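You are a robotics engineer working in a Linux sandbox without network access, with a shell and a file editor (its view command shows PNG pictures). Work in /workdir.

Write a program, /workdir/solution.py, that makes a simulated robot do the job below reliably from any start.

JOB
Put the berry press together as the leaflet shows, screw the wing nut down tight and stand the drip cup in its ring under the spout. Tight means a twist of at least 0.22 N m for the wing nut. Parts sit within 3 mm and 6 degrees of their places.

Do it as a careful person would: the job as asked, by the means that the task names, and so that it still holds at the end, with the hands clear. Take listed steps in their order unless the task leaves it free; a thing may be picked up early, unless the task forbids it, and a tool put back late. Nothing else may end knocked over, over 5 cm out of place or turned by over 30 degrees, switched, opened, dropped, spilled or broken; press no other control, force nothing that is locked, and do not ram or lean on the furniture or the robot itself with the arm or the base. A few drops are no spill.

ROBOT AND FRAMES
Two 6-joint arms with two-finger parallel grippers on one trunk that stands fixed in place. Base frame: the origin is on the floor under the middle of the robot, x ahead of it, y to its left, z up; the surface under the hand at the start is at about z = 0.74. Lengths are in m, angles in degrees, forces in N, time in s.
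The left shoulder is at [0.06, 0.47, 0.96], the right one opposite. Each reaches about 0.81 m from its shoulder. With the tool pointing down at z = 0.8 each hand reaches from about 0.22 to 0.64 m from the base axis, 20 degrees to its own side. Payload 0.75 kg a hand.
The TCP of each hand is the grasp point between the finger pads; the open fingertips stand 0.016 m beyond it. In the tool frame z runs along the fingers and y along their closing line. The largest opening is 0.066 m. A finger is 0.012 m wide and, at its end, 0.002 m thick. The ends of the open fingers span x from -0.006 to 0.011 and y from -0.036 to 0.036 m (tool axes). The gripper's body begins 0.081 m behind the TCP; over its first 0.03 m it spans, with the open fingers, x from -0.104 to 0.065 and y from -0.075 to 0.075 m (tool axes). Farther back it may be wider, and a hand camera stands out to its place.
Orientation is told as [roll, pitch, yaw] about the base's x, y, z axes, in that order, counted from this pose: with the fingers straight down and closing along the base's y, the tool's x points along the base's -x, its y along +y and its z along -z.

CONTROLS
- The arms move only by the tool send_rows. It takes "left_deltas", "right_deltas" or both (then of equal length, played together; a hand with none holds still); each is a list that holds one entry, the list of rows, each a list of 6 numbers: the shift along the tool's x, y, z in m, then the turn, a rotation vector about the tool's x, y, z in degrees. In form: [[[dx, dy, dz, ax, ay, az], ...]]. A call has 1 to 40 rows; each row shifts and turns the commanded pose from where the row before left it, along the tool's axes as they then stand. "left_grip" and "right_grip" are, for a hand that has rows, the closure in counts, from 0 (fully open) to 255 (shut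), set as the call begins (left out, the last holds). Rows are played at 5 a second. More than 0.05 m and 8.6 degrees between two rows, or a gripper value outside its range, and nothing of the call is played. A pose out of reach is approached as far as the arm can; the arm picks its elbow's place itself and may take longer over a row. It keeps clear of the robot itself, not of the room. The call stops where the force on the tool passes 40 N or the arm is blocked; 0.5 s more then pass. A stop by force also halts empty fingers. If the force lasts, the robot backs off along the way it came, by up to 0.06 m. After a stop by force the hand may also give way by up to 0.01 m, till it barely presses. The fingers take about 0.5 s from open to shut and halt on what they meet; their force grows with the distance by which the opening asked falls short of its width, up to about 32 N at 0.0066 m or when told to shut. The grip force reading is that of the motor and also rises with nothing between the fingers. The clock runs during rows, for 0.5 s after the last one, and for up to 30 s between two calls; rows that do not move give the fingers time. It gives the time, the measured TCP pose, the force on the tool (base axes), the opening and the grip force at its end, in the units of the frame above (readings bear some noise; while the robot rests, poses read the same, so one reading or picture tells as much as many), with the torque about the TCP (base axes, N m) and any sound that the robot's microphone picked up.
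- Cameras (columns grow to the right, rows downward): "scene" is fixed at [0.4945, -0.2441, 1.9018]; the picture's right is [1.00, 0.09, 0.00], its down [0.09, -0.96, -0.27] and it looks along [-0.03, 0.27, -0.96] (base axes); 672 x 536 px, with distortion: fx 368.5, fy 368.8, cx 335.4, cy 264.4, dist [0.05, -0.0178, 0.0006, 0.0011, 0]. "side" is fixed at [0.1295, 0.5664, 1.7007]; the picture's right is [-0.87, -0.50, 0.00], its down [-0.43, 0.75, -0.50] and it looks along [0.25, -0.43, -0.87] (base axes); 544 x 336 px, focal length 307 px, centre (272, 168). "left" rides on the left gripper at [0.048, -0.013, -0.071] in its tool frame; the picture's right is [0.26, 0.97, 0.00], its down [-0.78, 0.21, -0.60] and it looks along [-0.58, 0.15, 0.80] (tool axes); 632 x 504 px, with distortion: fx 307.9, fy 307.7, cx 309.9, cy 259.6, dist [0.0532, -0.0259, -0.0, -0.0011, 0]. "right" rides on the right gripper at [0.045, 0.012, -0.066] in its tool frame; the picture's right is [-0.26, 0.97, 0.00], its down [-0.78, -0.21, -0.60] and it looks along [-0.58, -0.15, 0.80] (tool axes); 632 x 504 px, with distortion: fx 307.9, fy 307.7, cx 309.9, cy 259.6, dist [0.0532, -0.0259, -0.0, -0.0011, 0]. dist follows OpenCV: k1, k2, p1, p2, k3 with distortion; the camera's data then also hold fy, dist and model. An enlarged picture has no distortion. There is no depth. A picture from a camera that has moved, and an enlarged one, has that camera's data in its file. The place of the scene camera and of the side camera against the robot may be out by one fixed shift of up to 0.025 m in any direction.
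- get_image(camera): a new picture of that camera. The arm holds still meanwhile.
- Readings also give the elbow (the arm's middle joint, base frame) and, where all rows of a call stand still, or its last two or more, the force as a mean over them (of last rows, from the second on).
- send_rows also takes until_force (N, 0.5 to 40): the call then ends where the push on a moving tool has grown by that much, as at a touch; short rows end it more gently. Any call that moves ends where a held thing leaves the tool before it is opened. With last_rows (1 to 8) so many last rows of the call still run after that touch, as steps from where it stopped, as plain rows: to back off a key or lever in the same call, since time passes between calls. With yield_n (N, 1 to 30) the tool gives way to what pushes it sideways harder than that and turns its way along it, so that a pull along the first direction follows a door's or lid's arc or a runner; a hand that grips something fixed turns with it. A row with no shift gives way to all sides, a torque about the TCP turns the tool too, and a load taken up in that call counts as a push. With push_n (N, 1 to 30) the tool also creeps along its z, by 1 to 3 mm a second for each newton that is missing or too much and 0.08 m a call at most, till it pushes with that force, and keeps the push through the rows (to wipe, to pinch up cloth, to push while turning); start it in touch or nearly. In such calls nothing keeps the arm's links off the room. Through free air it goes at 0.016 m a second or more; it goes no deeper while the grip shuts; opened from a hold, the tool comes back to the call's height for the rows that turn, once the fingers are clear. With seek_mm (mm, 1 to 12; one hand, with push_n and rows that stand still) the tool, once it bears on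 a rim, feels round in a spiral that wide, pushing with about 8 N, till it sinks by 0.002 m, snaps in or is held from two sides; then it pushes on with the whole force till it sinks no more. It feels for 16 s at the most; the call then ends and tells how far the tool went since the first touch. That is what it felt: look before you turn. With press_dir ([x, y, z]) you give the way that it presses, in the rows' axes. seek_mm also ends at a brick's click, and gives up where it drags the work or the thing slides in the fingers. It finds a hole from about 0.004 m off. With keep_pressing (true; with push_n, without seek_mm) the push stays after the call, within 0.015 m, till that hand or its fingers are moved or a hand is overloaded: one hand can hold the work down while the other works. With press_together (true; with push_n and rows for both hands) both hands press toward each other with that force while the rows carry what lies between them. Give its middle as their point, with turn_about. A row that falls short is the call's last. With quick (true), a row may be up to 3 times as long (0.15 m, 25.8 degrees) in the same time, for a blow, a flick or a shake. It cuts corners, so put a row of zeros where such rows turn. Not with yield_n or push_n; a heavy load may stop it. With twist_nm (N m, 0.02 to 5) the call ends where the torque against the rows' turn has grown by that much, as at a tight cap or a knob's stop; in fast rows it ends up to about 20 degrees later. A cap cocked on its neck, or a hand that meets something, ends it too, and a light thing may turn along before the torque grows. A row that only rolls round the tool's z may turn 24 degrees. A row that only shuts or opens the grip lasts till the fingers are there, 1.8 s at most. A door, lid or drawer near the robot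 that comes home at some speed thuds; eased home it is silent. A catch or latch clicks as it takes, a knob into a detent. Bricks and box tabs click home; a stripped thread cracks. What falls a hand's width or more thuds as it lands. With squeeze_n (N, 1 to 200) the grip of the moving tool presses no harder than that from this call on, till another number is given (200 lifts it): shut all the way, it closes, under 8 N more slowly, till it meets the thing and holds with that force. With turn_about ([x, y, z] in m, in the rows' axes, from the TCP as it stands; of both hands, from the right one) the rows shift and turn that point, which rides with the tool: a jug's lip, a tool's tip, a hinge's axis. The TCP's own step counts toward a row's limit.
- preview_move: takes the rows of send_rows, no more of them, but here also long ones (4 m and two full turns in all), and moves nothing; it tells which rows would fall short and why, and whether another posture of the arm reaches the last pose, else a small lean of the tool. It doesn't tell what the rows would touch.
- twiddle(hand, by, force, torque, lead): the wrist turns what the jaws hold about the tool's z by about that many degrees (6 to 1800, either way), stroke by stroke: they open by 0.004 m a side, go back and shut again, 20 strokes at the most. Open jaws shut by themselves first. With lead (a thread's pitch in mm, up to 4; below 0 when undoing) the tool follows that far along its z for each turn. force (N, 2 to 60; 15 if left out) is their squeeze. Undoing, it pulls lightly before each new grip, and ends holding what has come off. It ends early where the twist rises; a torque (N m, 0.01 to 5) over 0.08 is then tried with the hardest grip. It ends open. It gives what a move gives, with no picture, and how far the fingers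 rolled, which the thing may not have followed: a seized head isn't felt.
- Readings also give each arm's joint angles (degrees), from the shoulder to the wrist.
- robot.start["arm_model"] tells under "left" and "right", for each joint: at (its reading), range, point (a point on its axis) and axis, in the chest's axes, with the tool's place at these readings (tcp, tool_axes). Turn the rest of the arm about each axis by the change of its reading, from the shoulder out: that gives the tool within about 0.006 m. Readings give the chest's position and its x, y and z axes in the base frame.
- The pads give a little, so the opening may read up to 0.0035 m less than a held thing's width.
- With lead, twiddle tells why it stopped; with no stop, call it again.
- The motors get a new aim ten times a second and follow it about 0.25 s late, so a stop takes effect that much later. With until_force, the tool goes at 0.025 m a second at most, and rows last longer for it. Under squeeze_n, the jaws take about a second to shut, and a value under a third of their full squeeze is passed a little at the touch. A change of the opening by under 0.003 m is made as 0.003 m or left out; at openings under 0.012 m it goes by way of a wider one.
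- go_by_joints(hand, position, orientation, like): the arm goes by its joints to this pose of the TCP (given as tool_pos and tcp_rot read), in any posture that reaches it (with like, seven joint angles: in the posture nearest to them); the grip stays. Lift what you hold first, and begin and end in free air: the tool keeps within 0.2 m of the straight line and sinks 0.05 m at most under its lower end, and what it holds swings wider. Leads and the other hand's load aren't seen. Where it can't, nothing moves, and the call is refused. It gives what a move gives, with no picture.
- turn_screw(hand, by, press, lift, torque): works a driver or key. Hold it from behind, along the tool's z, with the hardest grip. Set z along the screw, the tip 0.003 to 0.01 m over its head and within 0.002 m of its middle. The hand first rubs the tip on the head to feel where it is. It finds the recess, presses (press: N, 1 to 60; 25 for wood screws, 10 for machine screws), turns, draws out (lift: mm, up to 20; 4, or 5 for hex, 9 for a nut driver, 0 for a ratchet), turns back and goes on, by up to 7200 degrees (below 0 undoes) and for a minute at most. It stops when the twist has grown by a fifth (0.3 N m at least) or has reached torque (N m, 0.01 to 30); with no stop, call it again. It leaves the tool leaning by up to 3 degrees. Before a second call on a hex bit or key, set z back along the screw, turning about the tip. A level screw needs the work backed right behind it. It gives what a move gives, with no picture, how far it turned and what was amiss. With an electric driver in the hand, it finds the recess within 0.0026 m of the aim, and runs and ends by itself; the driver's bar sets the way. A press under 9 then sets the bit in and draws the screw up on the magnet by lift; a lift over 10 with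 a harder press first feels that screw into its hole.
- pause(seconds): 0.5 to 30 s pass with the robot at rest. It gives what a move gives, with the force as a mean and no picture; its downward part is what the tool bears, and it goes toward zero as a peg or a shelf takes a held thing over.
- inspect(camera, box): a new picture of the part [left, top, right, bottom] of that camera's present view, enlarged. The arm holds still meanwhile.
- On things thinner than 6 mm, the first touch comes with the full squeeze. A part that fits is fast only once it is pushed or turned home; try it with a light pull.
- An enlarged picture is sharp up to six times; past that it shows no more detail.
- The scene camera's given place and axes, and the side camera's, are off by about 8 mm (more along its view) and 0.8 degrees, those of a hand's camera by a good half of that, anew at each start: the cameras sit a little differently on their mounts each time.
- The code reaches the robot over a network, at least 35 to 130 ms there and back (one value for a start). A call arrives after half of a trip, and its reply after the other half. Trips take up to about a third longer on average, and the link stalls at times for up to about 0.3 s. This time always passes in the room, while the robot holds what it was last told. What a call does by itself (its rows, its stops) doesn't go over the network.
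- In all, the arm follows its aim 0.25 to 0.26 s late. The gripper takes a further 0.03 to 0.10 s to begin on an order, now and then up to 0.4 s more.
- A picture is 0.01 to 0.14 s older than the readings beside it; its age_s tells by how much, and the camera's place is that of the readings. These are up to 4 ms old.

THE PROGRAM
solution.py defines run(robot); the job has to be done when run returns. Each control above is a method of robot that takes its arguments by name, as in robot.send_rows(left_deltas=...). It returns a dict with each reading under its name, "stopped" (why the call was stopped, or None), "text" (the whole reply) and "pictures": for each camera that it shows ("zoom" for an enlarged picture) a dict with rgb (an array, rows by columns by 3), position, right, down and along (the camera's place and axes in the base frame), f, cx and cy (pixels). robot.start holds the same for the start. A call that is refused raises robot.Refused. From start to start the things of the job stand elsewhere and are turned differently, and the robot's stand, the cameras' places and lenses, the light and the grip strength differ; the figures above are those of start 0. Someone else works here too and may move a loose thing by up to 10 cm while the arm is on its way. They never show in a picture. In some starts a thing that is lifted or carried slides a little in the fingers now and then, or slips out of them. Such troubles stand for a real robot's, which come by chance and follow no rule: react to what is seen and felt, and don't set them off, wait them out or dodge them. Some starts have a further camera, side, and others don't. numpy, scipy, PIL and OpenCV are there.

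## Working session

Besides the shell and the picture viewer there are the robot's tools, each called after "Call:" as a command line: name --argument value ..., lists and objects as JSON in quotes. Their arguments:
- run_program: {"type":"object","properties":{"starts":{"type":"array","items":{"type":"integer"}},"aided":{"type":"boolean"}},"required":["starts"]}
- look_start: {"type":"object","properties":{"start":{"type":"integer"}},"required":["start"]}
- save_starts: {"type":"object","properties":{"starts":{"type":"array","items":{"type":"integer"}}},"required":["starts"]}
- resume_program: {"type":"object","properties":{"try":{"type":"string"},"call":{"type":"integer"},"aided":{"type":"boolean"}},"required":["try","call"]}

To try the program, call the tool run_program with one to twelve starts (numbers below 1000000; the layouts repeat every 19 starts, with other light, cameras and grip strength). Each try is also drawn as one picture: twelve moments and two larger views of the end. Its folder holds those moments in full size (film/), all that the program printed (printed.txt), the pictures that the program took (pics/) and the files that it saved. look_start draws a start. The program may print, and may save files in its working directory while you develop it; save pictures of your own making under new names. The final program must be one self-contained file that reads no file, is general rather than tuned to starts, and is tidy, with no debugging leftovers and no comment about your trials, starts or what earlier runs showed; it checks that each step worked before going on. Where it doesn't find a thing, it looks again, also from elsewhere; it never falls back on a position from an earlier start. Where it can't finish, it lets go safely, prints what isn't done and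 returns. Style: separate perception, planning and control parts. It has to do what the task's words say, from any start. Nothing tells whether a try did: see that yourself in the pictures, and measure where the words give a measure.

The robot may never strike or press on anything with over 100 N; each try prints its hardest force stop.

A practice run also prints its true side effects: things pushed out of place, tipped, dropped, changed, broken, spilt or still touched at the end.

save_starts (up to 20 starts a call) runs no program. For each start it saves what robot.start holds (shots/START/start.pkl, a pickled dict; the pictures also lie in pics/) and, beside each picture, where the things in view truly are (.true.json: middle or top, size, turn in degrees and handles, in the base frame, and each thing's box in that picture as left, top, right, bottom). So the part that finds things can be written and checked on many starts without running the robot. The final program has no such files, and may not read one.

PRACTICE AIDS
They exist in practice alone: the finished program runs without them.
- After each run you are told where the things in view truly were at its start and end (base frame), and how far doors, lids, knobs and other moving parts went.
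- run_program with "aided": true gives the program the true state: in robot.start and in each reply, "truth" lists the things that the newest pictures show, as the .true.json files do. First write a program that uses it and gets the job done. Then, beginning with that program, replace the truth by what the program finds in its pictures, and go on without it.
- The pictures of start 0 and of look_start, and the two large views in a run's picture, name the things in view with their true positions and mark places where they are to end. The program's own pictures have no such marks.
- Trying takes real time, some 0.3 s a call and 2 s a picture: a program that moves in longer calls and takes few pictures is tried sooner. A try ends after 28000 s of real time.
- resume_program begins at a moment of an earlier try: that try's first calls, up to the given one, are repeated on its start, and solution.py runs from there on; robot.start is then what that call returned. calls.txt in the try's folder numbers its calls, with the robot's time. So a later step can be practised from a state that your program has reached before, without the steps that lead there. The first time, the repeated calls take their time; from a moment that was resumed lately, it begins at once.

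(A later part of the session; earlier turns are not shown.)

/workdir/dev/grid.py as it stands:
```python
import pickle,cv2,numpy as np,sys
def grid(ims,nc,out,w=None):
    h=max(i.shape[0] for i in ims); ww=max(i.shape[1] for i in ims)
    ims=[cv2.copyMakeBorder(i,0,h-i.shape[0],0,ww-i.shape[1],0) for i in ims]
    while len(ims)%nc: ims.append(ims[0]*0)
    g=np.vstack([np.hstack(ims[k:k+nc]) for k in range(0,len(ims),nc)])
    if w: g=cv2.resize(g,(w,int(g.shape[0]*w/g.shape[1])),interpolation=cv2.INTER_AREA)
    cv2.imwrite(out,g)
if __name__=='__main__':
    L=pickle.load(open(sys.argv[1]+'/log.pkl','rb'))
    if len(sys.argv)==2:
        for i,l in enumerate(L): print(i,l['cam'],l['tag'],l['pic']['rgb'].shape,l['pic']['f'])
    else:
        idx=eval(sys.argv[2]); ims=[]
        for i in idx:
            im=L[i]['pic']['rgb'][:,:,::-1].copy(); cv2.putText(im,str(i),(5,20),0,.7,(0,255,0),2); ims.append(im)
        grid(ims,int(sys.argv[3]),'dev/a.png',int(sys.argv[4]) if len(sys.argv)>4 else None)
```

```bash
cd /workdir && ls && ls src dev runs && wc -l src/*.py && cat src/00_head.py src/10_geometry.py src/15_kinematics.py
```

```text
dev
pics
runs
shots
solution.py
src
start0
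dev:
__pycache__
a.png
armfit.py
armfit0.py
armfit2.py
armobs.pkl
b.png
baseD.pkl
baseD2.pkl
basefit.py
build.py
colors.py
core.py
dimfit.py
e_cal.py
exp.py
fits.pkl
grid.py
kin.py
lib0.py
m0.png
m1.png
m2.png
m3.png
m4.png
mont.py
reach.py
tt.py
viz.py

runs:
002_start11
003_start18
004_start18
006_start18
006_start3
006_start7

src:
00_head.py
10_geometry.py
15_kinematics.py
30_vision.py
   26 src/00_head.py
  250 src/10_geometry.py
   68 src/15_kinematics.py
  291 src/30_vision.py
  635 total
"""Assembles the berry press with two arms.

The program has four parts: geometry and part models, perception (model fitting in the
pictures), planning (grasps, reach, clearance, regrasps) and control (arm motion and the
steps of the leaflet). Lengths are in metres, angles in radians unless a name says degrees.
"""
import itertools
import math

import cv2
import numpy as np
from scipy.optimize import least_squares
from scipy.spatial import ConvexHull
from scipy.spatial.transform import Rotation

cv2.setNumThreads(1)

MM = 0.001
DEG = math.pi / 180
X, Y, Z = np.eye(3)
TABLE_Z = 0.74
HANDS = ("left", "right")


class Trouble(Exception):
    """A step did not work out; the caller looks again and retries or gives up."""
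# ======================================================================================
# Geometry
# ======================================================================================

def unit(v):
    v = np.asarray(v, float)
    return v / (np.linalg.norm(v, axis=-1, keepdims=True) + 1e-12)


def turn(vector):
    """Rotation matrix of a rotation vector."""
    return cv2.Rodrigues(np.asarray(vector, float))[0]


def turn_vector(R):
    return Rotation.from_matrix(R).as_rotvec()


def turn_between(a, b):
    """The least rotation that takes direction a to direction b."""
    a, b = unit(a), unit(b)
    axis = np.cross(a, b)
    if np.linalg.norm(axis) < 1e-9:
        axis = np.cross(a, X if abs(a[0]) < 0.9 else Y)
    return turn(unit(axis) * angle_between(a, b))


def angle_between(a, b):
    return math.acos(np.clip(unit(a) @ unit(b), -1, 1))


def wrap(angle, period=2 * math.pi):
    return (angle + period / 2) % period - period / 2


def frame(position=(0, 0, 0), R=None):
    T = np.eye(4)
    T[:3, 3] = position
    if R is not None:
        T[:3, :3] = R
    return T


def upright(position, yaw=0.0):
    return frame(position, turn(Z * yaw))


def heading(T):
    return math.atan2(T[1, 0], T[0, 0])


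def inverse(T):
    return frame(-T[:3, :3].T @ T[:3, 3], T[:3, :3].T)


def apply(T, points):
    return np.asarray(points) @ T[:3, :3].T + T[:3, 3]


def shifted(T, vector):
    return frame(T[:3, 3] + vector, T[:3, :3])


def moved(T, step):
    """T shifted by step[:3] and turned about its own origin by step[3:] (outer axes)."""
    return frame(T[:3, 3] + step[:3], turn(step[3:]) @ T[:3, :3])


def step_between(A, B):
    """The step that moves A onto B."""
    return np.r_[B[:3, 3] - A[:3, 3], turn_vector(B[:3, :3] @ A[:3, :3].T)]


def turned_about(T, point, vector):
    R = turn(vector)
    return frame(point + R @ (T[:3, 3] - point), R @ T[:3, :3])


def spread(shift, tilt, axes=None):
    """Covariance of a step with these standard deviations along and about the given axes."""
    sigma = np.r_[np.broadcast_to(shift, 3), np.broadcast_to(tilt, 3)]
    A = np.kron(np.eye(2), np.eye(3) if axes is None else axes)
    return A @ np.diag(sigma ** 2) @ A.T


def spread_about(T, point, cov):
    """Covariance of a step of T, given that of a step of the same body about another point."""
    A = np.eye(6)
    A[:3, 3:] = np.cross(np.eye(3), T[:3, 3] - point).T
    return A @ cov @ A.T


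class Block:
    """A convex solid, given by its corners."""

    def __init__(self, corners):
        self.corners = np.asarray(corners, float)
        planes = ConvexHull(self.corners).equations
        planes = planes[np.unique(planes.round(5) + 0.0, axis=0, return_index=True)[1]]
        self.normals, self.offsets = planes[:, :3], planes[:, 3]
        self.middle = (self.corners.min(0) + self.corners.max(0)) / 2
        self.radius = np.linalg.norm(self.corners - self.middle, axis=1).max()

    def distance(self, points):
        return (points @ self.normals.T + self.offsets).max(-1)

    def blocks_view(self, points, eye):
        """Which of the segments from the points to the eye pass through the solid."""
        start = points @ self.normals.T + self.offsets
        rate = self.normals @ eye + self.offsets - start
        t = -start / np.where(np.abs(rate) < 1e-12, 1e-12, rate)
        enter = np.where(rate < 0, t, 0).max(1)
        leave = np.where(rate >= 0, t, 1).min(1)
        return np.maximum(enter, 0) < np.minimum(leave, 1)

    def edges(self, spacing):
        """Rows of point, tangent and the normals of the two faces that meet there."""
        on = np.abs(self.corners @ self.normals.T + self.offsets) < 1e-6
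        rows = []
        for i, j in itertools.combinations(range(len(self.normals)), 2):
            ends = self.corners[on[:, i] & on[:, j]]
            if len(ends) < 2:
                continue
            along = unit(np.cross(self.normals[i], self.normals[j]))
            a, b = ends[np.argmin(ends @ along)], ends[np.argmax(ends @ along)]
            count = int(np.linalg.norm(b - a) / spacing + 0.41)
            rows += [np.r_[a + (b - a) * (k + 0.5) / count, along, self.normals[i], self.normals[j]]
                     for k in range(count)]
        return np.reshape(rows, (-1, 12))

    def outline(self, eye, spacing):
        return np.zeros((0, 12))


class Tube:
    """An upright cylinder, hollow if inner > 0."""

    def __init__(self, inner, outer, low, high, x=0.0, y=0.0):
        self.inner, self.outer, self.low, self.high = inner, outer, low, high
        self.middle = np.array([x, y, (low + high) / 2])
        self.radius = math.hypot(outer, (high - low) / 2)
        angles = np.arange(16) * math.pi / 8
        self.corners = np.array([[x + outer * math.cos(a), y + outer * math.sin(a), z]
                                 for z in (low, high) for a in angles])

    def distance(self, points):
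        r = np.hypot(points[..., 0] - self.middle[0], points[..., 1] - self.middle[1])
        side = np.maximum(r - self.outer, self.inner - r) if self.inner else r - self.outer
        end = np.abs(points[..., 2] - self.middle[2]) - (self.high - self.low) / 2
        return np.where((side > 0) & (end > 0), np.hypot(side, end), np.maximum(side, end))

    def blocks_view(self, points, eye):
        ray = eye - points
        rise = np.where(np.abs(ray[:, 2]) < 1e-12, 1e-12, ray[:, 2])
        t0, t1 = (self.low - points[:, 2]) / rise, (self.high - points[:, 2]) / rise
        enter, leave = np.maximum(np.minimum(t0, t1), 0), np.minimum(np.maximum(t0, t1), 1)
        start, flat = points[:, :2] - self.middle[:2], ray[:, :2]
        nearest = np.clip(-(start * flat).sum(1) / ((flat ** 2).sum(1) + 1e-18), enter, leave)
        r_enter, r_leave, r_least = (np.linalg.norm(start + flat * t[:, None], axis=1)
                                     for t in (enter, leave, nearest))
        return (enter < leave) & (r_least < self.outer) & (np.maximum(r_enter, r_leave) > self.inner)

    def edges(self, spacing):
        rows = []
        for radius, outward in ((self.outer, 1), (self.inner, -1)):
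            count = int(2 * math.pi * radius / spacing + 0.41)
            angles = (np.arange(count) + 0.5) * 2 * math.pi / max(count, 1)
            radial = np.c_[np.cos(angles), np.sin(angles), np.zeros(count)]
            for z, up in ((self.high, 1), (self.low, -1)):
                rows.append(np.c_[radial * radius + [*self.middle[:2], z], np.cross(Z, radial),
                                  np.tile(Z * up, (count, 1)), radial * outward])
        return np.vstack(rows)

    def outline(self, eye, spacing):
        """The two straight lines along which the wall turns away from the eye."""
        to_eye = eye[:2] - self.middle[:2]
        count = int((self.high - self.low) / spacing + 0.41)
        if np.linalg.norm(to_eye) < 1.05 * self.outer or not count:
            return np.zeros((0, 12))
        rows = []
        for side in (-1, 1):
            a = math.atan2(to_eye[1], to_eye[0]) + side * math.acos(self.outer / np.linalg.norm(to_eye))
            radial, front, back = ([math.cos(b), math.sin(b), 0] for b in (a, a - side * 0.6, a + side * 0.6))
            line = np.tile(np.r_[self.middle + np.multiply(radial, self.outer), Z, front, back], (count, 1))
            line[:, 2] = self.low + (np.arange(count) + 0.5) / count * (self.high - self.low)
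            rows.append(line)
        return np.vstack(rows)


def box(xs, ys, zs, yaw=0.0):
    """A block between the given bounds (in mm), turned about z."""
    return Block(np.array(list(itertools.product(xs, ys, zs))) * MM @ turn(Z * yaw).T)


def tube(inner, outer, low, high, x=0.0, y=0.0):
    """A tube with its sizes in mm."""
    return Tube(inner * MM, outer * MM, low * MM, high * MM, x * MM, y * MM)


class Shape:
    """A rigid body made of coloured blocks and tubes, with sample points along its edges.

    groups maps a colour class to its solids; those under None only hide things.
    keep, a function of points in mm, picks the edge points that are worth fitting.
    """

    def __init__(self, groups, spacing=3 * MM, keep=None):
        self.groups, self.spacing, self.keep = groups, spacing, keep
        self.colours = [name for name in groups if name]
        self.solids = [solid for group in groups.values() for solid in group]
        self.corners = np.vstack([solid.corners for solid in self.solids])
        self.middle = (self.corners.min(0) + self.corners.max(0)) / 2
        self.radius = np.linalg.norm(self.corners - self.middle, axis=1).max()
        self.fixed_edges = self._exposed(lambda solid: solid.edges(spacing))

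    def _exposed(self, sample):
        """Sampled edge points that no other solid covers, each with its colour's index."""
        found = [(sample(solid), k) for k, name in enumerate(self.colours) for solid in self.groups[name]]
        rows = np.vstack([np.zeros((0, 13))] + [np.c_[part, np.full(len(part), k)] for part, k in found])
        if self.keep is not None:
            rows = rows[self.keep(rows[:, :3] / MM)]
        if not len(rows):
            return rows
        faces = rows[:, 6:9], rows[:, 9:12]
        probes = [rows[:, :3] + 0.4 * MM * a - 0.1 * MM * unit(b - a * (a * b).sum(1)[:, None])
                  for a, b in (faces, faces[::-1])]
        return rows[self.distance(np.array(probes)).min(0) > 0]

    def distance(self, points):
        return np.min([solid.distance(points) for solid in self.solids], axis=0)

    def edges(self, eye):
        return np.vstack([self.fixed_edges, self._exposed(lambda solid: solid.outline(eye, self.spacing))])

    def blocks_view(self, points, eye):
        hidden = np.zeros(len(points), bool)
        ray = eye - points
        length = (ray ** 2).sum(1)
        for solid in (self.solids if passes_near(points, ray, length, self).any() else ()):
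            near = ~hidden & passes_near(points, ray, length, solid)
            if near.any():
                hidden[near] = solid.blocks_view(points[near], eye)
        return hidden


def passes_near(points, ray, length, body):
    """Which segments cross the sphere round a solid or shape."""
    offset = body.middle - points
    t = np.clip((offset * ray).sum(1) / length, 0, 1)
    return ((offset - ray * t[:, None]) ** 2).sum(1) < body.radius ** 2
TOOL_DOWN = np.diag([-1.0, 1.0, -1.0])
JOINT_READINGS = [0, 1, 3, 4, 5, 6]


def tool_frame(position, degrees):
    return frame(position, Rotation.from_euler("xyz", degrees, degrees=True).as_matrix() @ TOOL_DOWN)


class Kinematics:
    """Closed-form kinematics of one arm, measured from the robot's arm model.

    All joint angles are counted so that both arms have the same formulas.
    """

    def __init__(self, model, chest):
        points, axes = np.array(model["point"]), np.array(model["axis"])
        side = np.sign(axes[0, 2])
        self.signs = np.array([side, 1, 1, side, 1, side])
        self.shoulder = points[1] + np.round(chest, 3)
        upper, lower = points[3] - points[1], points[5] - points[3]
        self.upper, self.lower = np.linalg.norm(upper), np.linalg.norm(lower)
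        self.hand = np.linalg.norm(np.array(model["tcp"]) - points[5])
        self.bend = self.joints(model["at"])[2] - angle_between(upper, lower)
        limits = np.sort(np.array(model["range"])[JOINT_READINGS] * self.signs[:, None], axis=1) * DEG
        self.low, self.high = limits[:, 0].copy(), limits[:, 1].copy()
        self.low[2], self.low[4] = self.bend + 8 * DEG, 8 * DEG

    def joints(self, reading):
        return np.array(reading, float)[JOINT_READINGS] * self.signs * DEG

    def chain(self, q):
        """Tool pose, with a point on each joint's axis and the axes."""
        R = turn(Z * q[0])
        elbow = self.shoulder + R @ [math.sin(q[1] + self.bend), 0, math.cos(q[1] + self.bend)] * self.upper
        forearm = R @ turn(Y * (q[1] + q[2]))
        wrist = elbow + forearm[:, 2] * self.lower
        rolled = forearm @ turn(Z * q[3])
        tool = rolled @ turn(Y * q[4]) @ turn(Z * q[5])
        points = np.array([self.shoulder, self.shoulder, elbow, wrist, wrist, wrist])
        axes = np.array([Z, R[:, 1], R[:, 1], forearm[:, 2], rolled[:, 1], tool[:, 2]])
        return frame(wrist + tool[:, 2] * self.hand, tool), points, axes

    def forward(self, q):
        return self.chain(q)[0]

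    def jacobian(self, q):
        T, points, axes = self.chain(q)
        return np.c_[np.cross(axes, T[:3, 3] - points), axes].T

    def solve(self, T):
        """Joint angles (elbow up) for one pose or a stack; nan where the wrist is out of reach."""
        offset = T[..., :3, 3] - T[..., :3, 2] * self.hand - self.shoulder
        swing = np.arctan2(offset[..., 1], offset[..., 0])
        out, span = np.hypot(offset[..., 0], offset[..., 1]), np.linalg.norm(offset, axis=-1)
        cosine = (span ** 2 - self.upper ** 2 - self.lower ** 2) / (2 * self.upper * self.lower)
        fold = np.arccos(np.where(np.abs(cosine) <= 1, cosine, np.nan))
        lean = np.arctan2(out, offset[..., 2]) - np.arctan2(self.lower * np.sin(fold),
                                                             self.upper + self.lower * np.cos(fold))
        cs, ss, cp, sp = np.cos(swing), np.sin(swing), np.cos(lean + fold), np.sin(lean + fold)
        forearm = np.stack([np.stack([cs * cp, ss * cp, -sp], -1), np.stack([-ss, cs, 0 * cs], -1),
                            np.stack([cs * sp, ss * sp, cp], -1)], -2)
        W = forearm @ T[..., :3, :3]
        return np.stack([swing, lean - self.bend, fold + self.bend, np.arctan2(W[..., 1, 2], W[..., 0, 2]),
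                         np.arccos(np.clip(W[..., 2, 2], -1, 1)), np.arctan2(W[..., 2, 1], -W[..., 2, 0])], -1)

    def margin(self, q):
        """Least distance of any joint from its limit; -1 for a pose out of reach."""
        return np.nan_to_num(np.minimum(q - self.low, self.high - q).min(-1), nan=-1.0)
```

```bash
cd /workdir && cat src/30_vision.py && cat dev/exp.py dev/build.py dev/viz.py
```

```text
# ======================================================================================
# Perception: pictures and model fitting
# ======================================================================================

# Colour classes after white balance: ranges of log(R/G), log(G/B) and of the brightness
# relative to the table top.
COLOURS = {
    "red": ((0.60, 3.0), (-0.6, 0.7), (0.02, 1.2)),
    "wood": ((0.21, 0.55), (0.33, 0.95), (0.22, 2.0)),
    "tray": ((0.10, 0.23), (0.17, 0.36), (0.30, 1.1)),
    "brown": ((0.24, 0.75), (0.02, 0.36), (0.10, 0.9)),
    "brass": ((0.12, 0.70), (0.90, 4.0), (0.15, 2.0)),
    "pale": ((-0.08, 0.09), (-0.08, 0.20), (0.40, 3.0)),
    "steel": ((-0.10, 0.40), (-0.10, 0.35), (0.20, 3.0)),
    "black": ((-0.12, 0.14), (-0.12, 0.16), (0.0, 0.46)),
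}
ORIENTATIONS = 8


def white_point(rgb):
    """Colour of the grey table top in a picture."""
    pixels = rgb[::3, ::3].reshape(-1, 3).astype(float) + 1
    tint, level = np.diff(np.log(pixels), axis=1), pixels.mean(1)
    middle, lit = np.zeros(2), level > 0.42 * np.percentile(level, 97)
    for width in (0.2, 0.12, 0.07, 0.05):
        grey = lit & (np.abs(tint - middle).max(1) < width)
        if grey.sum() < 50:
            return np.full(3, np.percentile(level, 75))
        middle = np.median(tint[grey], axis=0)
    colour = np.exp(np.r_[0, np.cumsum(middle)])
    return colour / colour.mean() * np.percentile(level[grey], 40)


def colour_match(rgb, name):
    """How well white-balanced colours fit a class, from 0 to 1."""
    log = np.log(rgb + 0.03)
    values = (log[..., 0] - log[..., 1], log[..., 1] - log[..., 2], rgb.mean(-1))
    match = 1.0
    for value, (low, high), soft in zip(values, COLOURS[name], (0.05, 0.07, 0.08)):
        match = match * np.clip(np.minimum(value - low, high - value) / soft + 0.5, 0, 1)
    return match


class View:
    """One picture with its camera. T takes the camera's axes to the base frame."""

    def __init__(self, picture, white, T=None):
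        self.raw = picture["rgb"]
        self.height, self.width = self.raw.shape[:2]
        self.rgb = cv2.GaussianBlur(self.raw.astype(np.float32) / np.float32(white), (0, 0), 0.7)
        self.focal = np.array([picture["f"], picture.get("fy", picture["f"])], float)
        self.centre = np.array([picture["cx"], picture["cy"]], float) - 0.5
        self.dist = np.array(picture.get("dist", np.zeros(5)), float)
        self.T = camera_frame(picture) if T is None else T
        self.usable = np.ones((self.height, self.width), bool)
        self._maps = {}

    @property
    def eye(self):
        return self.T[:3, 3]

    def depth(self, points):
        return (points - self.eye) @ self.T[:3, 2]

    def project(self, points):
        local = (np.asarray(points) - self.eye) @ self.T[:3, :3]
        depth = np.maximum(local[..., 2], 1e-4)
        x, y = local[..., 0] / depth, local[..., 1] / depth
        k1, k2, p1, p2, k3 = self.dist
        r2 = np.minimum(x * x + y * y, 2.2)
        gain = 1 + r2 * (k1 + r2 * (k2 + r2 * k3))
        bent = np.stack([x * gain + 2 * p1 * x * y + p2 * (r2 + 2 * x * x),
                         y * gain + 2 * p2 * x * y + p1 * (r2 + 2 * y * y)], -1)
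        return bent * self.focal + self.centre

    def rays(self, pixels):
        flat = (np.reshape(pixels, (-1, 1, 2)) - self.centre) / self.focal
        flat = cv2.undistortPoints(flat, np.eye(3), self.dist)[:, 0]
        return unit(np.c_[flat, np.ones(len(flat))] @ self.T[:3, :3].T)

    def at_height(self, pixels, z):
        rays = self.rays(pixels)
        return self.eye + rays * ((z - self.eye[2]) / np.minimum(rays[:, 2], -1e-3))[:, None]

    def scale(self, point):
        """Pixels per metre at a point."""
        return self.focal[0] / max(self.depth(point), 0.01)

    def shows(self, pixels, margin=2):
        u, v = np.rint(np.clip(np.moveaxis(pixels, -1, 0), -1e5, 1e5)).astype(int)
        inside = (u >= margin) & (v >= margin) & (u < self.width - margin) & (v < self.height - margin)
        return inside & self.usable[np.clip(v, 0, self.height - 1), np.clip(u, 0, self.width - 1)]

    def sample(self, image, pixels):
        return cv2.remap(image, np.float32(pixels), None, cv2.INTER_LINEAR, borderMode=cv2.BORDER_REPLICATE)

    def colour_map(self, name):
        if name not in self._maps:
            self._maps[name] = colour_match(self.rgb, name).astype(np.float32)
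        return self._maps[name]

    def edge_maps(self):
        """For each edge direction, how near each pixel is to such an edge (0 to 1)."""
        if "edges" not in self._maps:
            level = self.rgb.mean(2) + 0.08
            mix = np.float32([[1 / 3, 1 / 3, 1 / 3], [1, -1, 0], [0, 1, -1]])
            channels = self.rgb @ mix.T
            gx, gy = (cv2.Sobel(channels, cv2.CV_32F, i, 1 - i) / (4 * level[..., None]) for i in (1, 0))
            xx, xy, yy = (gx * gx).sum(2), (gx * gy).sum(2), (gy * gy).sum(2)
            size = np.sqrt(np.hypot(xx - yy, 2 * xy))
            strength = np.clip((size - 0.03) / (size + 0.05), 0, 1) * self.usable
            direction = np.arctan2(2 * xy, xx - yy)
            self._maps["edges"] = np.stack([
                cv2.GaussianBlur(strength * np.maximum(np.cos(direction - k * 2 * math.pi / ORIENTATIONS), 0) ** 2,
                                 (0, 0), 1.0) for k in range(ORIENTATIONS)]).astype(np.float32)
        return self._maps["edges"]


def camera_frame(picture):
    axes = np.array([picture["right"], picture["down"], picture["along"]], float).T
    return frame(picture["position"], Rotation.from_matrix(axes).as_matrix())


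class Contour:
    """The edge points of a shape that a view can see, with their normals in the picture.

    A normal points off the shape at an outline and toward the darker face at a crease.
    """

    def __init__(self, view, shape, T, others=(), most=400):
        eye = apply(inverse(T), view.eye)
        rows = shape.edges(eye)
        to_eye = unit(eye - rows[:, :3])
        facing = np.c_[(rows[:, 6:9] * to_eye).sum(1), (rows[:, 9:12] * to_eye).sum(1)]
        light = np.c_[rows[:, 6:9] @ T[2, :3], rows[:, 9:12] @ T[2, :3]]
        crease = facing.min(1) > 0.06
        keep = (facing.max(1) > 0.06) & ~(crease & (np.abs(light[:, 0] - light[:, 1]) < 0.45))
        keep &= np.abs((rows[:, 3:6] * to_eye).sum(1)) < 0.97
        self.possible = max(keep.sum(), 1)
        world = apply(T, rows[:, :3])
        keep &= (view.depth(world) > 0.01) & view.shows(view.project(world), 4)
        index = np.flatnonzero(keep)
        lifted = apply(T, rows[index, :3] + 0.35 * MM * (rows[index, 6:9] + rows[index, 9:12] + to_eye[index]))
        for solid, place in ((shape, T), *others):
            back = inverse(place)
            clear = ~solid.blocks_view(apply(back, lifted), apply(back, view.eye))
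            index, lifted = index[clear], lifted[clear]
        self.seen = len(index)
        if len(index) > most:
            index = index[np.linspace(0, len(index) - 1, most).astype(int)]
        rows, facing, light, self.crease = rows[index], facing[index], light[index], crease[index]
        first = np.where(self.crease, light[:, 0] > light[:, 1], facing[:, 0] > facing[:, 1])
        own = np.where(first[:, None], rows[:, 6:9], rows[:, 9:12])
        other = np.where(first[:, None], rows[:, 9:12], rows[:, 6:9])
        self.on_top = np.where(first, light[:, 0], light[:, 1]) > 0.8
        self.colours = [(name, rows[:, 12] == k) for k, name in enumerate(shape.colours)]
        self.local, self.points = rows[:, :3], apply(T, rows[:, :3])
        self.pixels = view.project(self.points)
        tangent = unit(view.project(apply(T, self.local + 1e-4 * rows[:, 3:6])) - self.pixels)
        self.normals = np.c_[-tangent[:, 1], tangent[:, 0]]
        off_face = unit(other - own * (own * other).sum(1)[:, None])
        outward = view.project(apply(T, self.local + 1e-4 * off_face)) - self.pixels
        self.normals *= np.where((outward * self.normals).sum(1) < 0, -1, 1)[:, None]

    def __len__(self):
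        return len(self.points)

    def jacobian(self, view, origin):
        """Motion of each point along its normal, in pixels, per step of the shape."""
        rate = np.stack([((view.project(self.points + 1e-5 * axis) - self.pixels) * self.normals).sum(1)
                         for axis in np.eye(3)], 1) / 1e-5
        return np.c_[rate, np.cross(self.points - origin, rate)]

    def candidates(self, view, reach):
        """Offsets and weights of the picture's edges along each normal."""
        steps = np.arange(-reach - 4, reach + 5)
        line = self.pixels[:, None] + steps[:, None] * self.normals[:, None]
        across = 1.3 * np.c_[-self.normals[:, 1], self.normals[:, 0]][:, None]
        rgb = sum(view.sample(view.rgb, line + side * across) for side in (-1, 0, 1)) / 3
        change, mean = rgb[:, 2:] - rgb[:, :-2], (rgb[:, 2:] + rgb[:, :-2]) / 2 + 0.06
        level = mean.mean(2)
        darker = -change.mean(2) / level
        tint = np.linalg.norm(change + darker[..., None] * mean, axis=2) / level
        size = np.hypot(darker, 2.5 * tint)
        before, here, after = size[:, 1:-3], size[:, 2:-2], size[:, 3:-1]
        match = np.zeros(rgb.shape[:2])
        for name, chosen in self.colours:
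            match[chosen] = colour_match(rgb[chosen], name)
        inner, outer = np.maximum(match[:, :-6], match[:, 1:-5]), np.maximum(match[:, 5:-1], match[:, 6:])
        wrong_way = np.where(darker[:, 2:-2] < 0, outer, 0) * np.where(self.crease | self.on_top, 0.85, 0.2)[:, None]
        weight = np.clip((here - 0.02) / (here + 0.05), 0, 1) * (0.15 + 0.85 * inner) * (1 - wrong_way)
        weight *= np.where(self.crease[:, None], 0.3 + 0.7 * outer, 1 - 0.3 * outer)
        weight *= (here > before) & (here >= after) & view.shows(line[:, 3:-3])
        offset = steps[3:-3] + 0.5 * (after - before) / np.maximum(2 * here - before - after, 1e-6)
        best = np.argsort(-weight, axis=1)[:, :3 + reach // 4]
        return np.take_along_axis(offset, best, 1), np.take_along_axis(weight, best, 1)


class Fit:
    """Result of fitting a shape to a picture."""

    def __init__(self, T, cov, quality=0.0, seen=0.0):
        self.T, self.cov, self.quality, self.seen = T, cov, quality, seen

    def sigma(self):
        return np.sqrt(np.diag(self.cov))


def best_step(J, offsets, weights, cov, mean, reach):
    """Random search for the step that puts the most contour points on edges."""
    random = np.random.default_rng(0)
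    grid = np.arange(-reach - 1, reach + 2)
    information, middle, width = np.linalg.inv(cov), mean, cov
    best = np.zeros(6)
    for blur in (0.3 * reach, 0.2 * reach, 0.13 * reach, 0.08 * reach):
        table = (weights[..., None] * np.exp(-0.5 * ((grid - offsets[..., None]) / max(blur, 1.0)) ** 2)).max(1)
        table[:, [0, -1]] = 0
        steps = np.vstack([best, middle + random.standard_normal((500, 6)) @ np.linalg.cholesky(width).T])
        cells = np.clip(np.rint(steps @ J.T) + reach + 1, 0, len(grid) - 1).astype(int)
        away = steps - mean
        score = table[np.arange(len(J)), cells].mean(1) - 0.003 * ((away @ information) * away).sum(1)
        elite = steps[np.argsort(-score)[:30]]
        best, middle, width = elite[0], elite[:10].mean(0), np.cov(elite.T) + 0.01 * cov
    return best


def refine(view, shape, T, cov, others=(), start=None, reach=None):
    """Fits a shape's edges to the picture, given a prior pose T and its covariance."""
    prior, information = T, np.linalg.inv(cov)
    T = T if start is None else start
    fit = Fit(T, cov)
    for stage, widths in enumerate(((2.5, 1.8), (1.8, 1.3, 1.0), (1.0, 0.8, 0.8))):
        contour = Contour(view, shape, T, others, 200 if stage == 0 else 400)
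        if len(contour) < 12:
            return Fit(prior, cov)
        J, mean = contour.jacobian(view, T[:3, 3]), step_between(T, prior)
        doubt = np.percentile(np.sqrt(((J @ cov) * J).sum(1)), 80)
        span = int(np.clip(2.5 * doubt if reach is None else reach, 4, 30)) if stage == 0 else 4
        offsets, weights = contour.candidates(view, span)
        step = np.zeros(6)
        if span > 4:
            narrowed = cov * min(1.0, (span / (2.5 * doubt)) ** 2)
            step = best_step(J, offsets, weights, narrowed, mean if start is None else step, span)
        trust = min(1.0, 50 / len(contour)) / 0.5 ** 2
        for width in widths:
            support = weights * np.exp(-0.5 * ((offsets - (J @ step)[:, None]) / width) ** 2)
            target = np.take_along_axis(offsets, support.argmax(1)[:, None], 1)[:, 0]
            weighted = J.T * (support.max(1) * trust)
            total = weighted @ J + information
            step = np.linalg.solve(total, weighted @ target + information @ mean)
        T = moved(T, step)
        found = (weights * (np.abs(offsets - (J @ step)[:, None]) < 1.2)).max(1)
        fit = Fit(T, np.linalg.inv(total), np.minimum(found / 0.4, 1).mean(), contour.seen / contour.possible)
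    return fit


def slide_search(view, shape, poses, radius, others=(), level=True, keep=1):
    """Slides the contour of each pose over the picture; returns the best (score, pose) pairs.

    With level, the shift is taken as horizontal, otherwise as square to the line of sight.
    """
    maps, colour = view.edge_maps(), np.stack([view.colour_map(name) for name in shape.colours])
    results = []
    for T in poses:
        contour = Contour(view, shape, T, others, 70)
        if len(contour) < 12:
            continue
        middle = apply(T, shape.middle)
        reach = min(radius * view.scale(middle), 90)
        line = np.arange(-reach, reach + 1, 2.0)
        shifts = np.stack(np.meshgrid(line, line), -1).reshape(-1, 2)
        shifts = shifts[np.hypot(*shifts.T) <= reach + 2]
        bins = np.rint(np.arctan2(contour.normals[:, 1], contour.normals[:, 0]) * ORIENTATIONS / math.pi)
        bins = bins.astype(int) % ORIENTATIONS

        def cells(offset):
            u, v = np.rint(shifts[:, None] + contour.pixels + offset * contour.normals).astype(int).T
            return np.clip(v.T, 0, view.height - 1), np.clip(u.T, 0, view.width - 1)

        kinds = np.argmax([chosen for _, chosen in contour.colours], axis=0)
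        inside, outside = colour[(kinds, *cells(-2.0))], colour[(kinds, *cells(3.0))]
        edge = maps[(bins, *cells(0.0))] * (0.2 + 0.8 * inside)
        score = (edge + 0.25 * inside * np.where(contour.crease, outside, 1 - outside)).mean(1)
        best = np.argmax(score - 0.03 * (shifts ** 2).sum(1) / (reach + 2) ** 2)
        pixel = view.project(middle) + shifts[best]
        if level:
            place = view.at_height(pixel, middle[2])[0]
        else:
            place = view.eye + view.rays(pixel)[0] * np.linalg.norm(middle - view.eye)
        results.append((score[best], shifted(T, place - middle)))
    return sorted(results, key=lambda pair: -pair[0])[:keep]
import pickle, time
class Exp:
    def __init__(s,robot):
        s.robot=robot; s.r=robot.start; s.log=[]; s.moves=[]
        s.kin={h:Kinematics(s.r['arm_model'][h],s.r['chest position']) for h in HANDS} if 'arm_model' in s.r else None
        s.cmd={h:s.pose(h) for h in HANDS}
    def pose(s,h): return tool_frame(s.r[h+'_tool_pos'],s.r[h+'_tcp_rot'])
    def q(s,h): return s.kin[h].joints(s.r[h+'_joint angles'])
    def play(s,h,poses,grip=None,hold=3,**kw):
        rr=[]
        for T in poses:
            d=inverse(s.cmd[h])@T; rr.append([float(v) for v in np.r_[d[:3,3],turn_vector(d[:3,:3])/DEG]]); s.cmd[h]=T
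        rr+=[[0]*6]*hold
        while rr:
            k={h+'_deltas':[rr[:40]]}
            if grip is not None: k[h+'_grip']=grip
            s.r=s.robot.send_rows(**k,**kw); rr=rr[40:]
        s.moves.append(dict(h=h,cmd=s.cmd[h],r={k:v for k,v in s.r.items() if k not in('pictures','text','truth')}))
        if s.r['stopped']: print('STOPPED',s.r['stopped'])
        return s.r
    def goq(s,h,q1,**kw):
        k=s.kin[h]; q0=k.solve(s.cmd[h]); n=1
        while True:
            P=[k.forward(q0+(q1-q0)*i/n) for i in range(n+1)]
            st=np.array([step_between(a,b) for a,b in zip(P,P[1:])])
            if np.linalg.norm(st[:,:3],axis=1).max()<0.04 and np.linalg.norm(st[:,3:],axis=1).max()<8*DEG: break
            n+=1
        return s.play(h,P[1:],**kw)
    def go(s,h,T,**kw): return s.goq(h,s.kin[h].solve(T),**kw)
    def line(s,h,T,step=0.02,**kw):
        A=s.cmd[h]; st=step_between(A,T); n=int(max(1,np.ceil(np.linalg.norm(st[:3])/step),np.ceil(np.linalg.norm(st[3:])/(7*DEG))))
        return s.play(h,[moved(A,st*(i+1)/n) for i in range(n)],**kw)
    def pic(s,cam,tag='',box=None):
        r=s.robot.get_image(camera=cam) if box is None else s.robot.inspect(camera=cam,box=[int(round(v)) for v in box])
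        p=list(r['pictures'].values())[0]
        s.log.append(dict(cam=cam,tag=tag,box=box,pic=p,r={k:v for k,v in s.r.items() if k not in('pictures','text')},truth=r.get('truth'),cmd=dict(s.cmd)))
        return p
    def zoom(s,cam,P,tag,z=6,c=None):
        c=c or s.robot.start['pictures'][cam]; H,W=c['rgb'].shape[:2]
        u,v=View(c,np.ones(3)).project(np.array(P,float)); w,h=W/z/2,H/z/2
        u=np.clip(u,w,W-w); v=np.clip(v,h,H-h)
        return s.pic(cam,tag,[u-w,v-h,u+w,v+h])
    def save(s): pickle.dump(s.log,open('log.pkl','wb')); pickle.dump(s.moves,open('moves.pkl','wb'))
import glob,sys
parts=[open(f).read().rstrip('\n') for f in sorted(glob.glob('/workdir/src/*.py'))]
src='\n\n\n'.join(parts)+'\n'
open('/workdir/dev/core.py','w').write(src)
if len(sys.argv)>1 and sys.argv[1]=='final':
    open('/workdir/solution.py','w').write(src)
elif len(sys.argv)>1:
    open('/workdir/solution.py','w').write(src+'\n\n'+'\n\n'.join(open(f).read() for f in sys.argv[1:]))
import cv2, numpy as np, pickle
import core as C
from grid import grid
def draw(view,items,others=(),k=2,crop=None,im=None):
    if im is None: im=cv2.resize(view.raw[:,:,::-1],None,fx=k,fy=k,interpolation=cv2.INTER_CUBIC)
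    allp=[]
    for shape,T,col in items:
        c=C.Contour(view,shape,T,others,2000)
        for p,cr in zip(c.pixels,c.crease):
            q=(p+0.5)*k-0.5
            cv2.circle(im,(int(q[0]*8),int(q[1]*8)),8,col if not cr else (255,255,0),-1,cv2.LINE_AA,3)
        allp.append(c.pixels)
    if crop:
        p=np.vstack(allp)
        if len(p):
            m=(p.min(0)+p.max(0))/2*k; h=crop//2
            x=int(np.clip(m[0],h,max(h,im.shape[1]-h))); y=int(np.clip(m[1],h,max(h,im.shape[0]-h))); im=im[y-h:y+h,x-h:x+h]
    return im
def label(im,s,y=16):
    im=np.ascontiguousarray(im); cv2.putText(im,s,(4,y),0,.5,(0,0,0),3); cv2.putText(im,s,(4,y),0,.5,(0,255,0),1); return im
```

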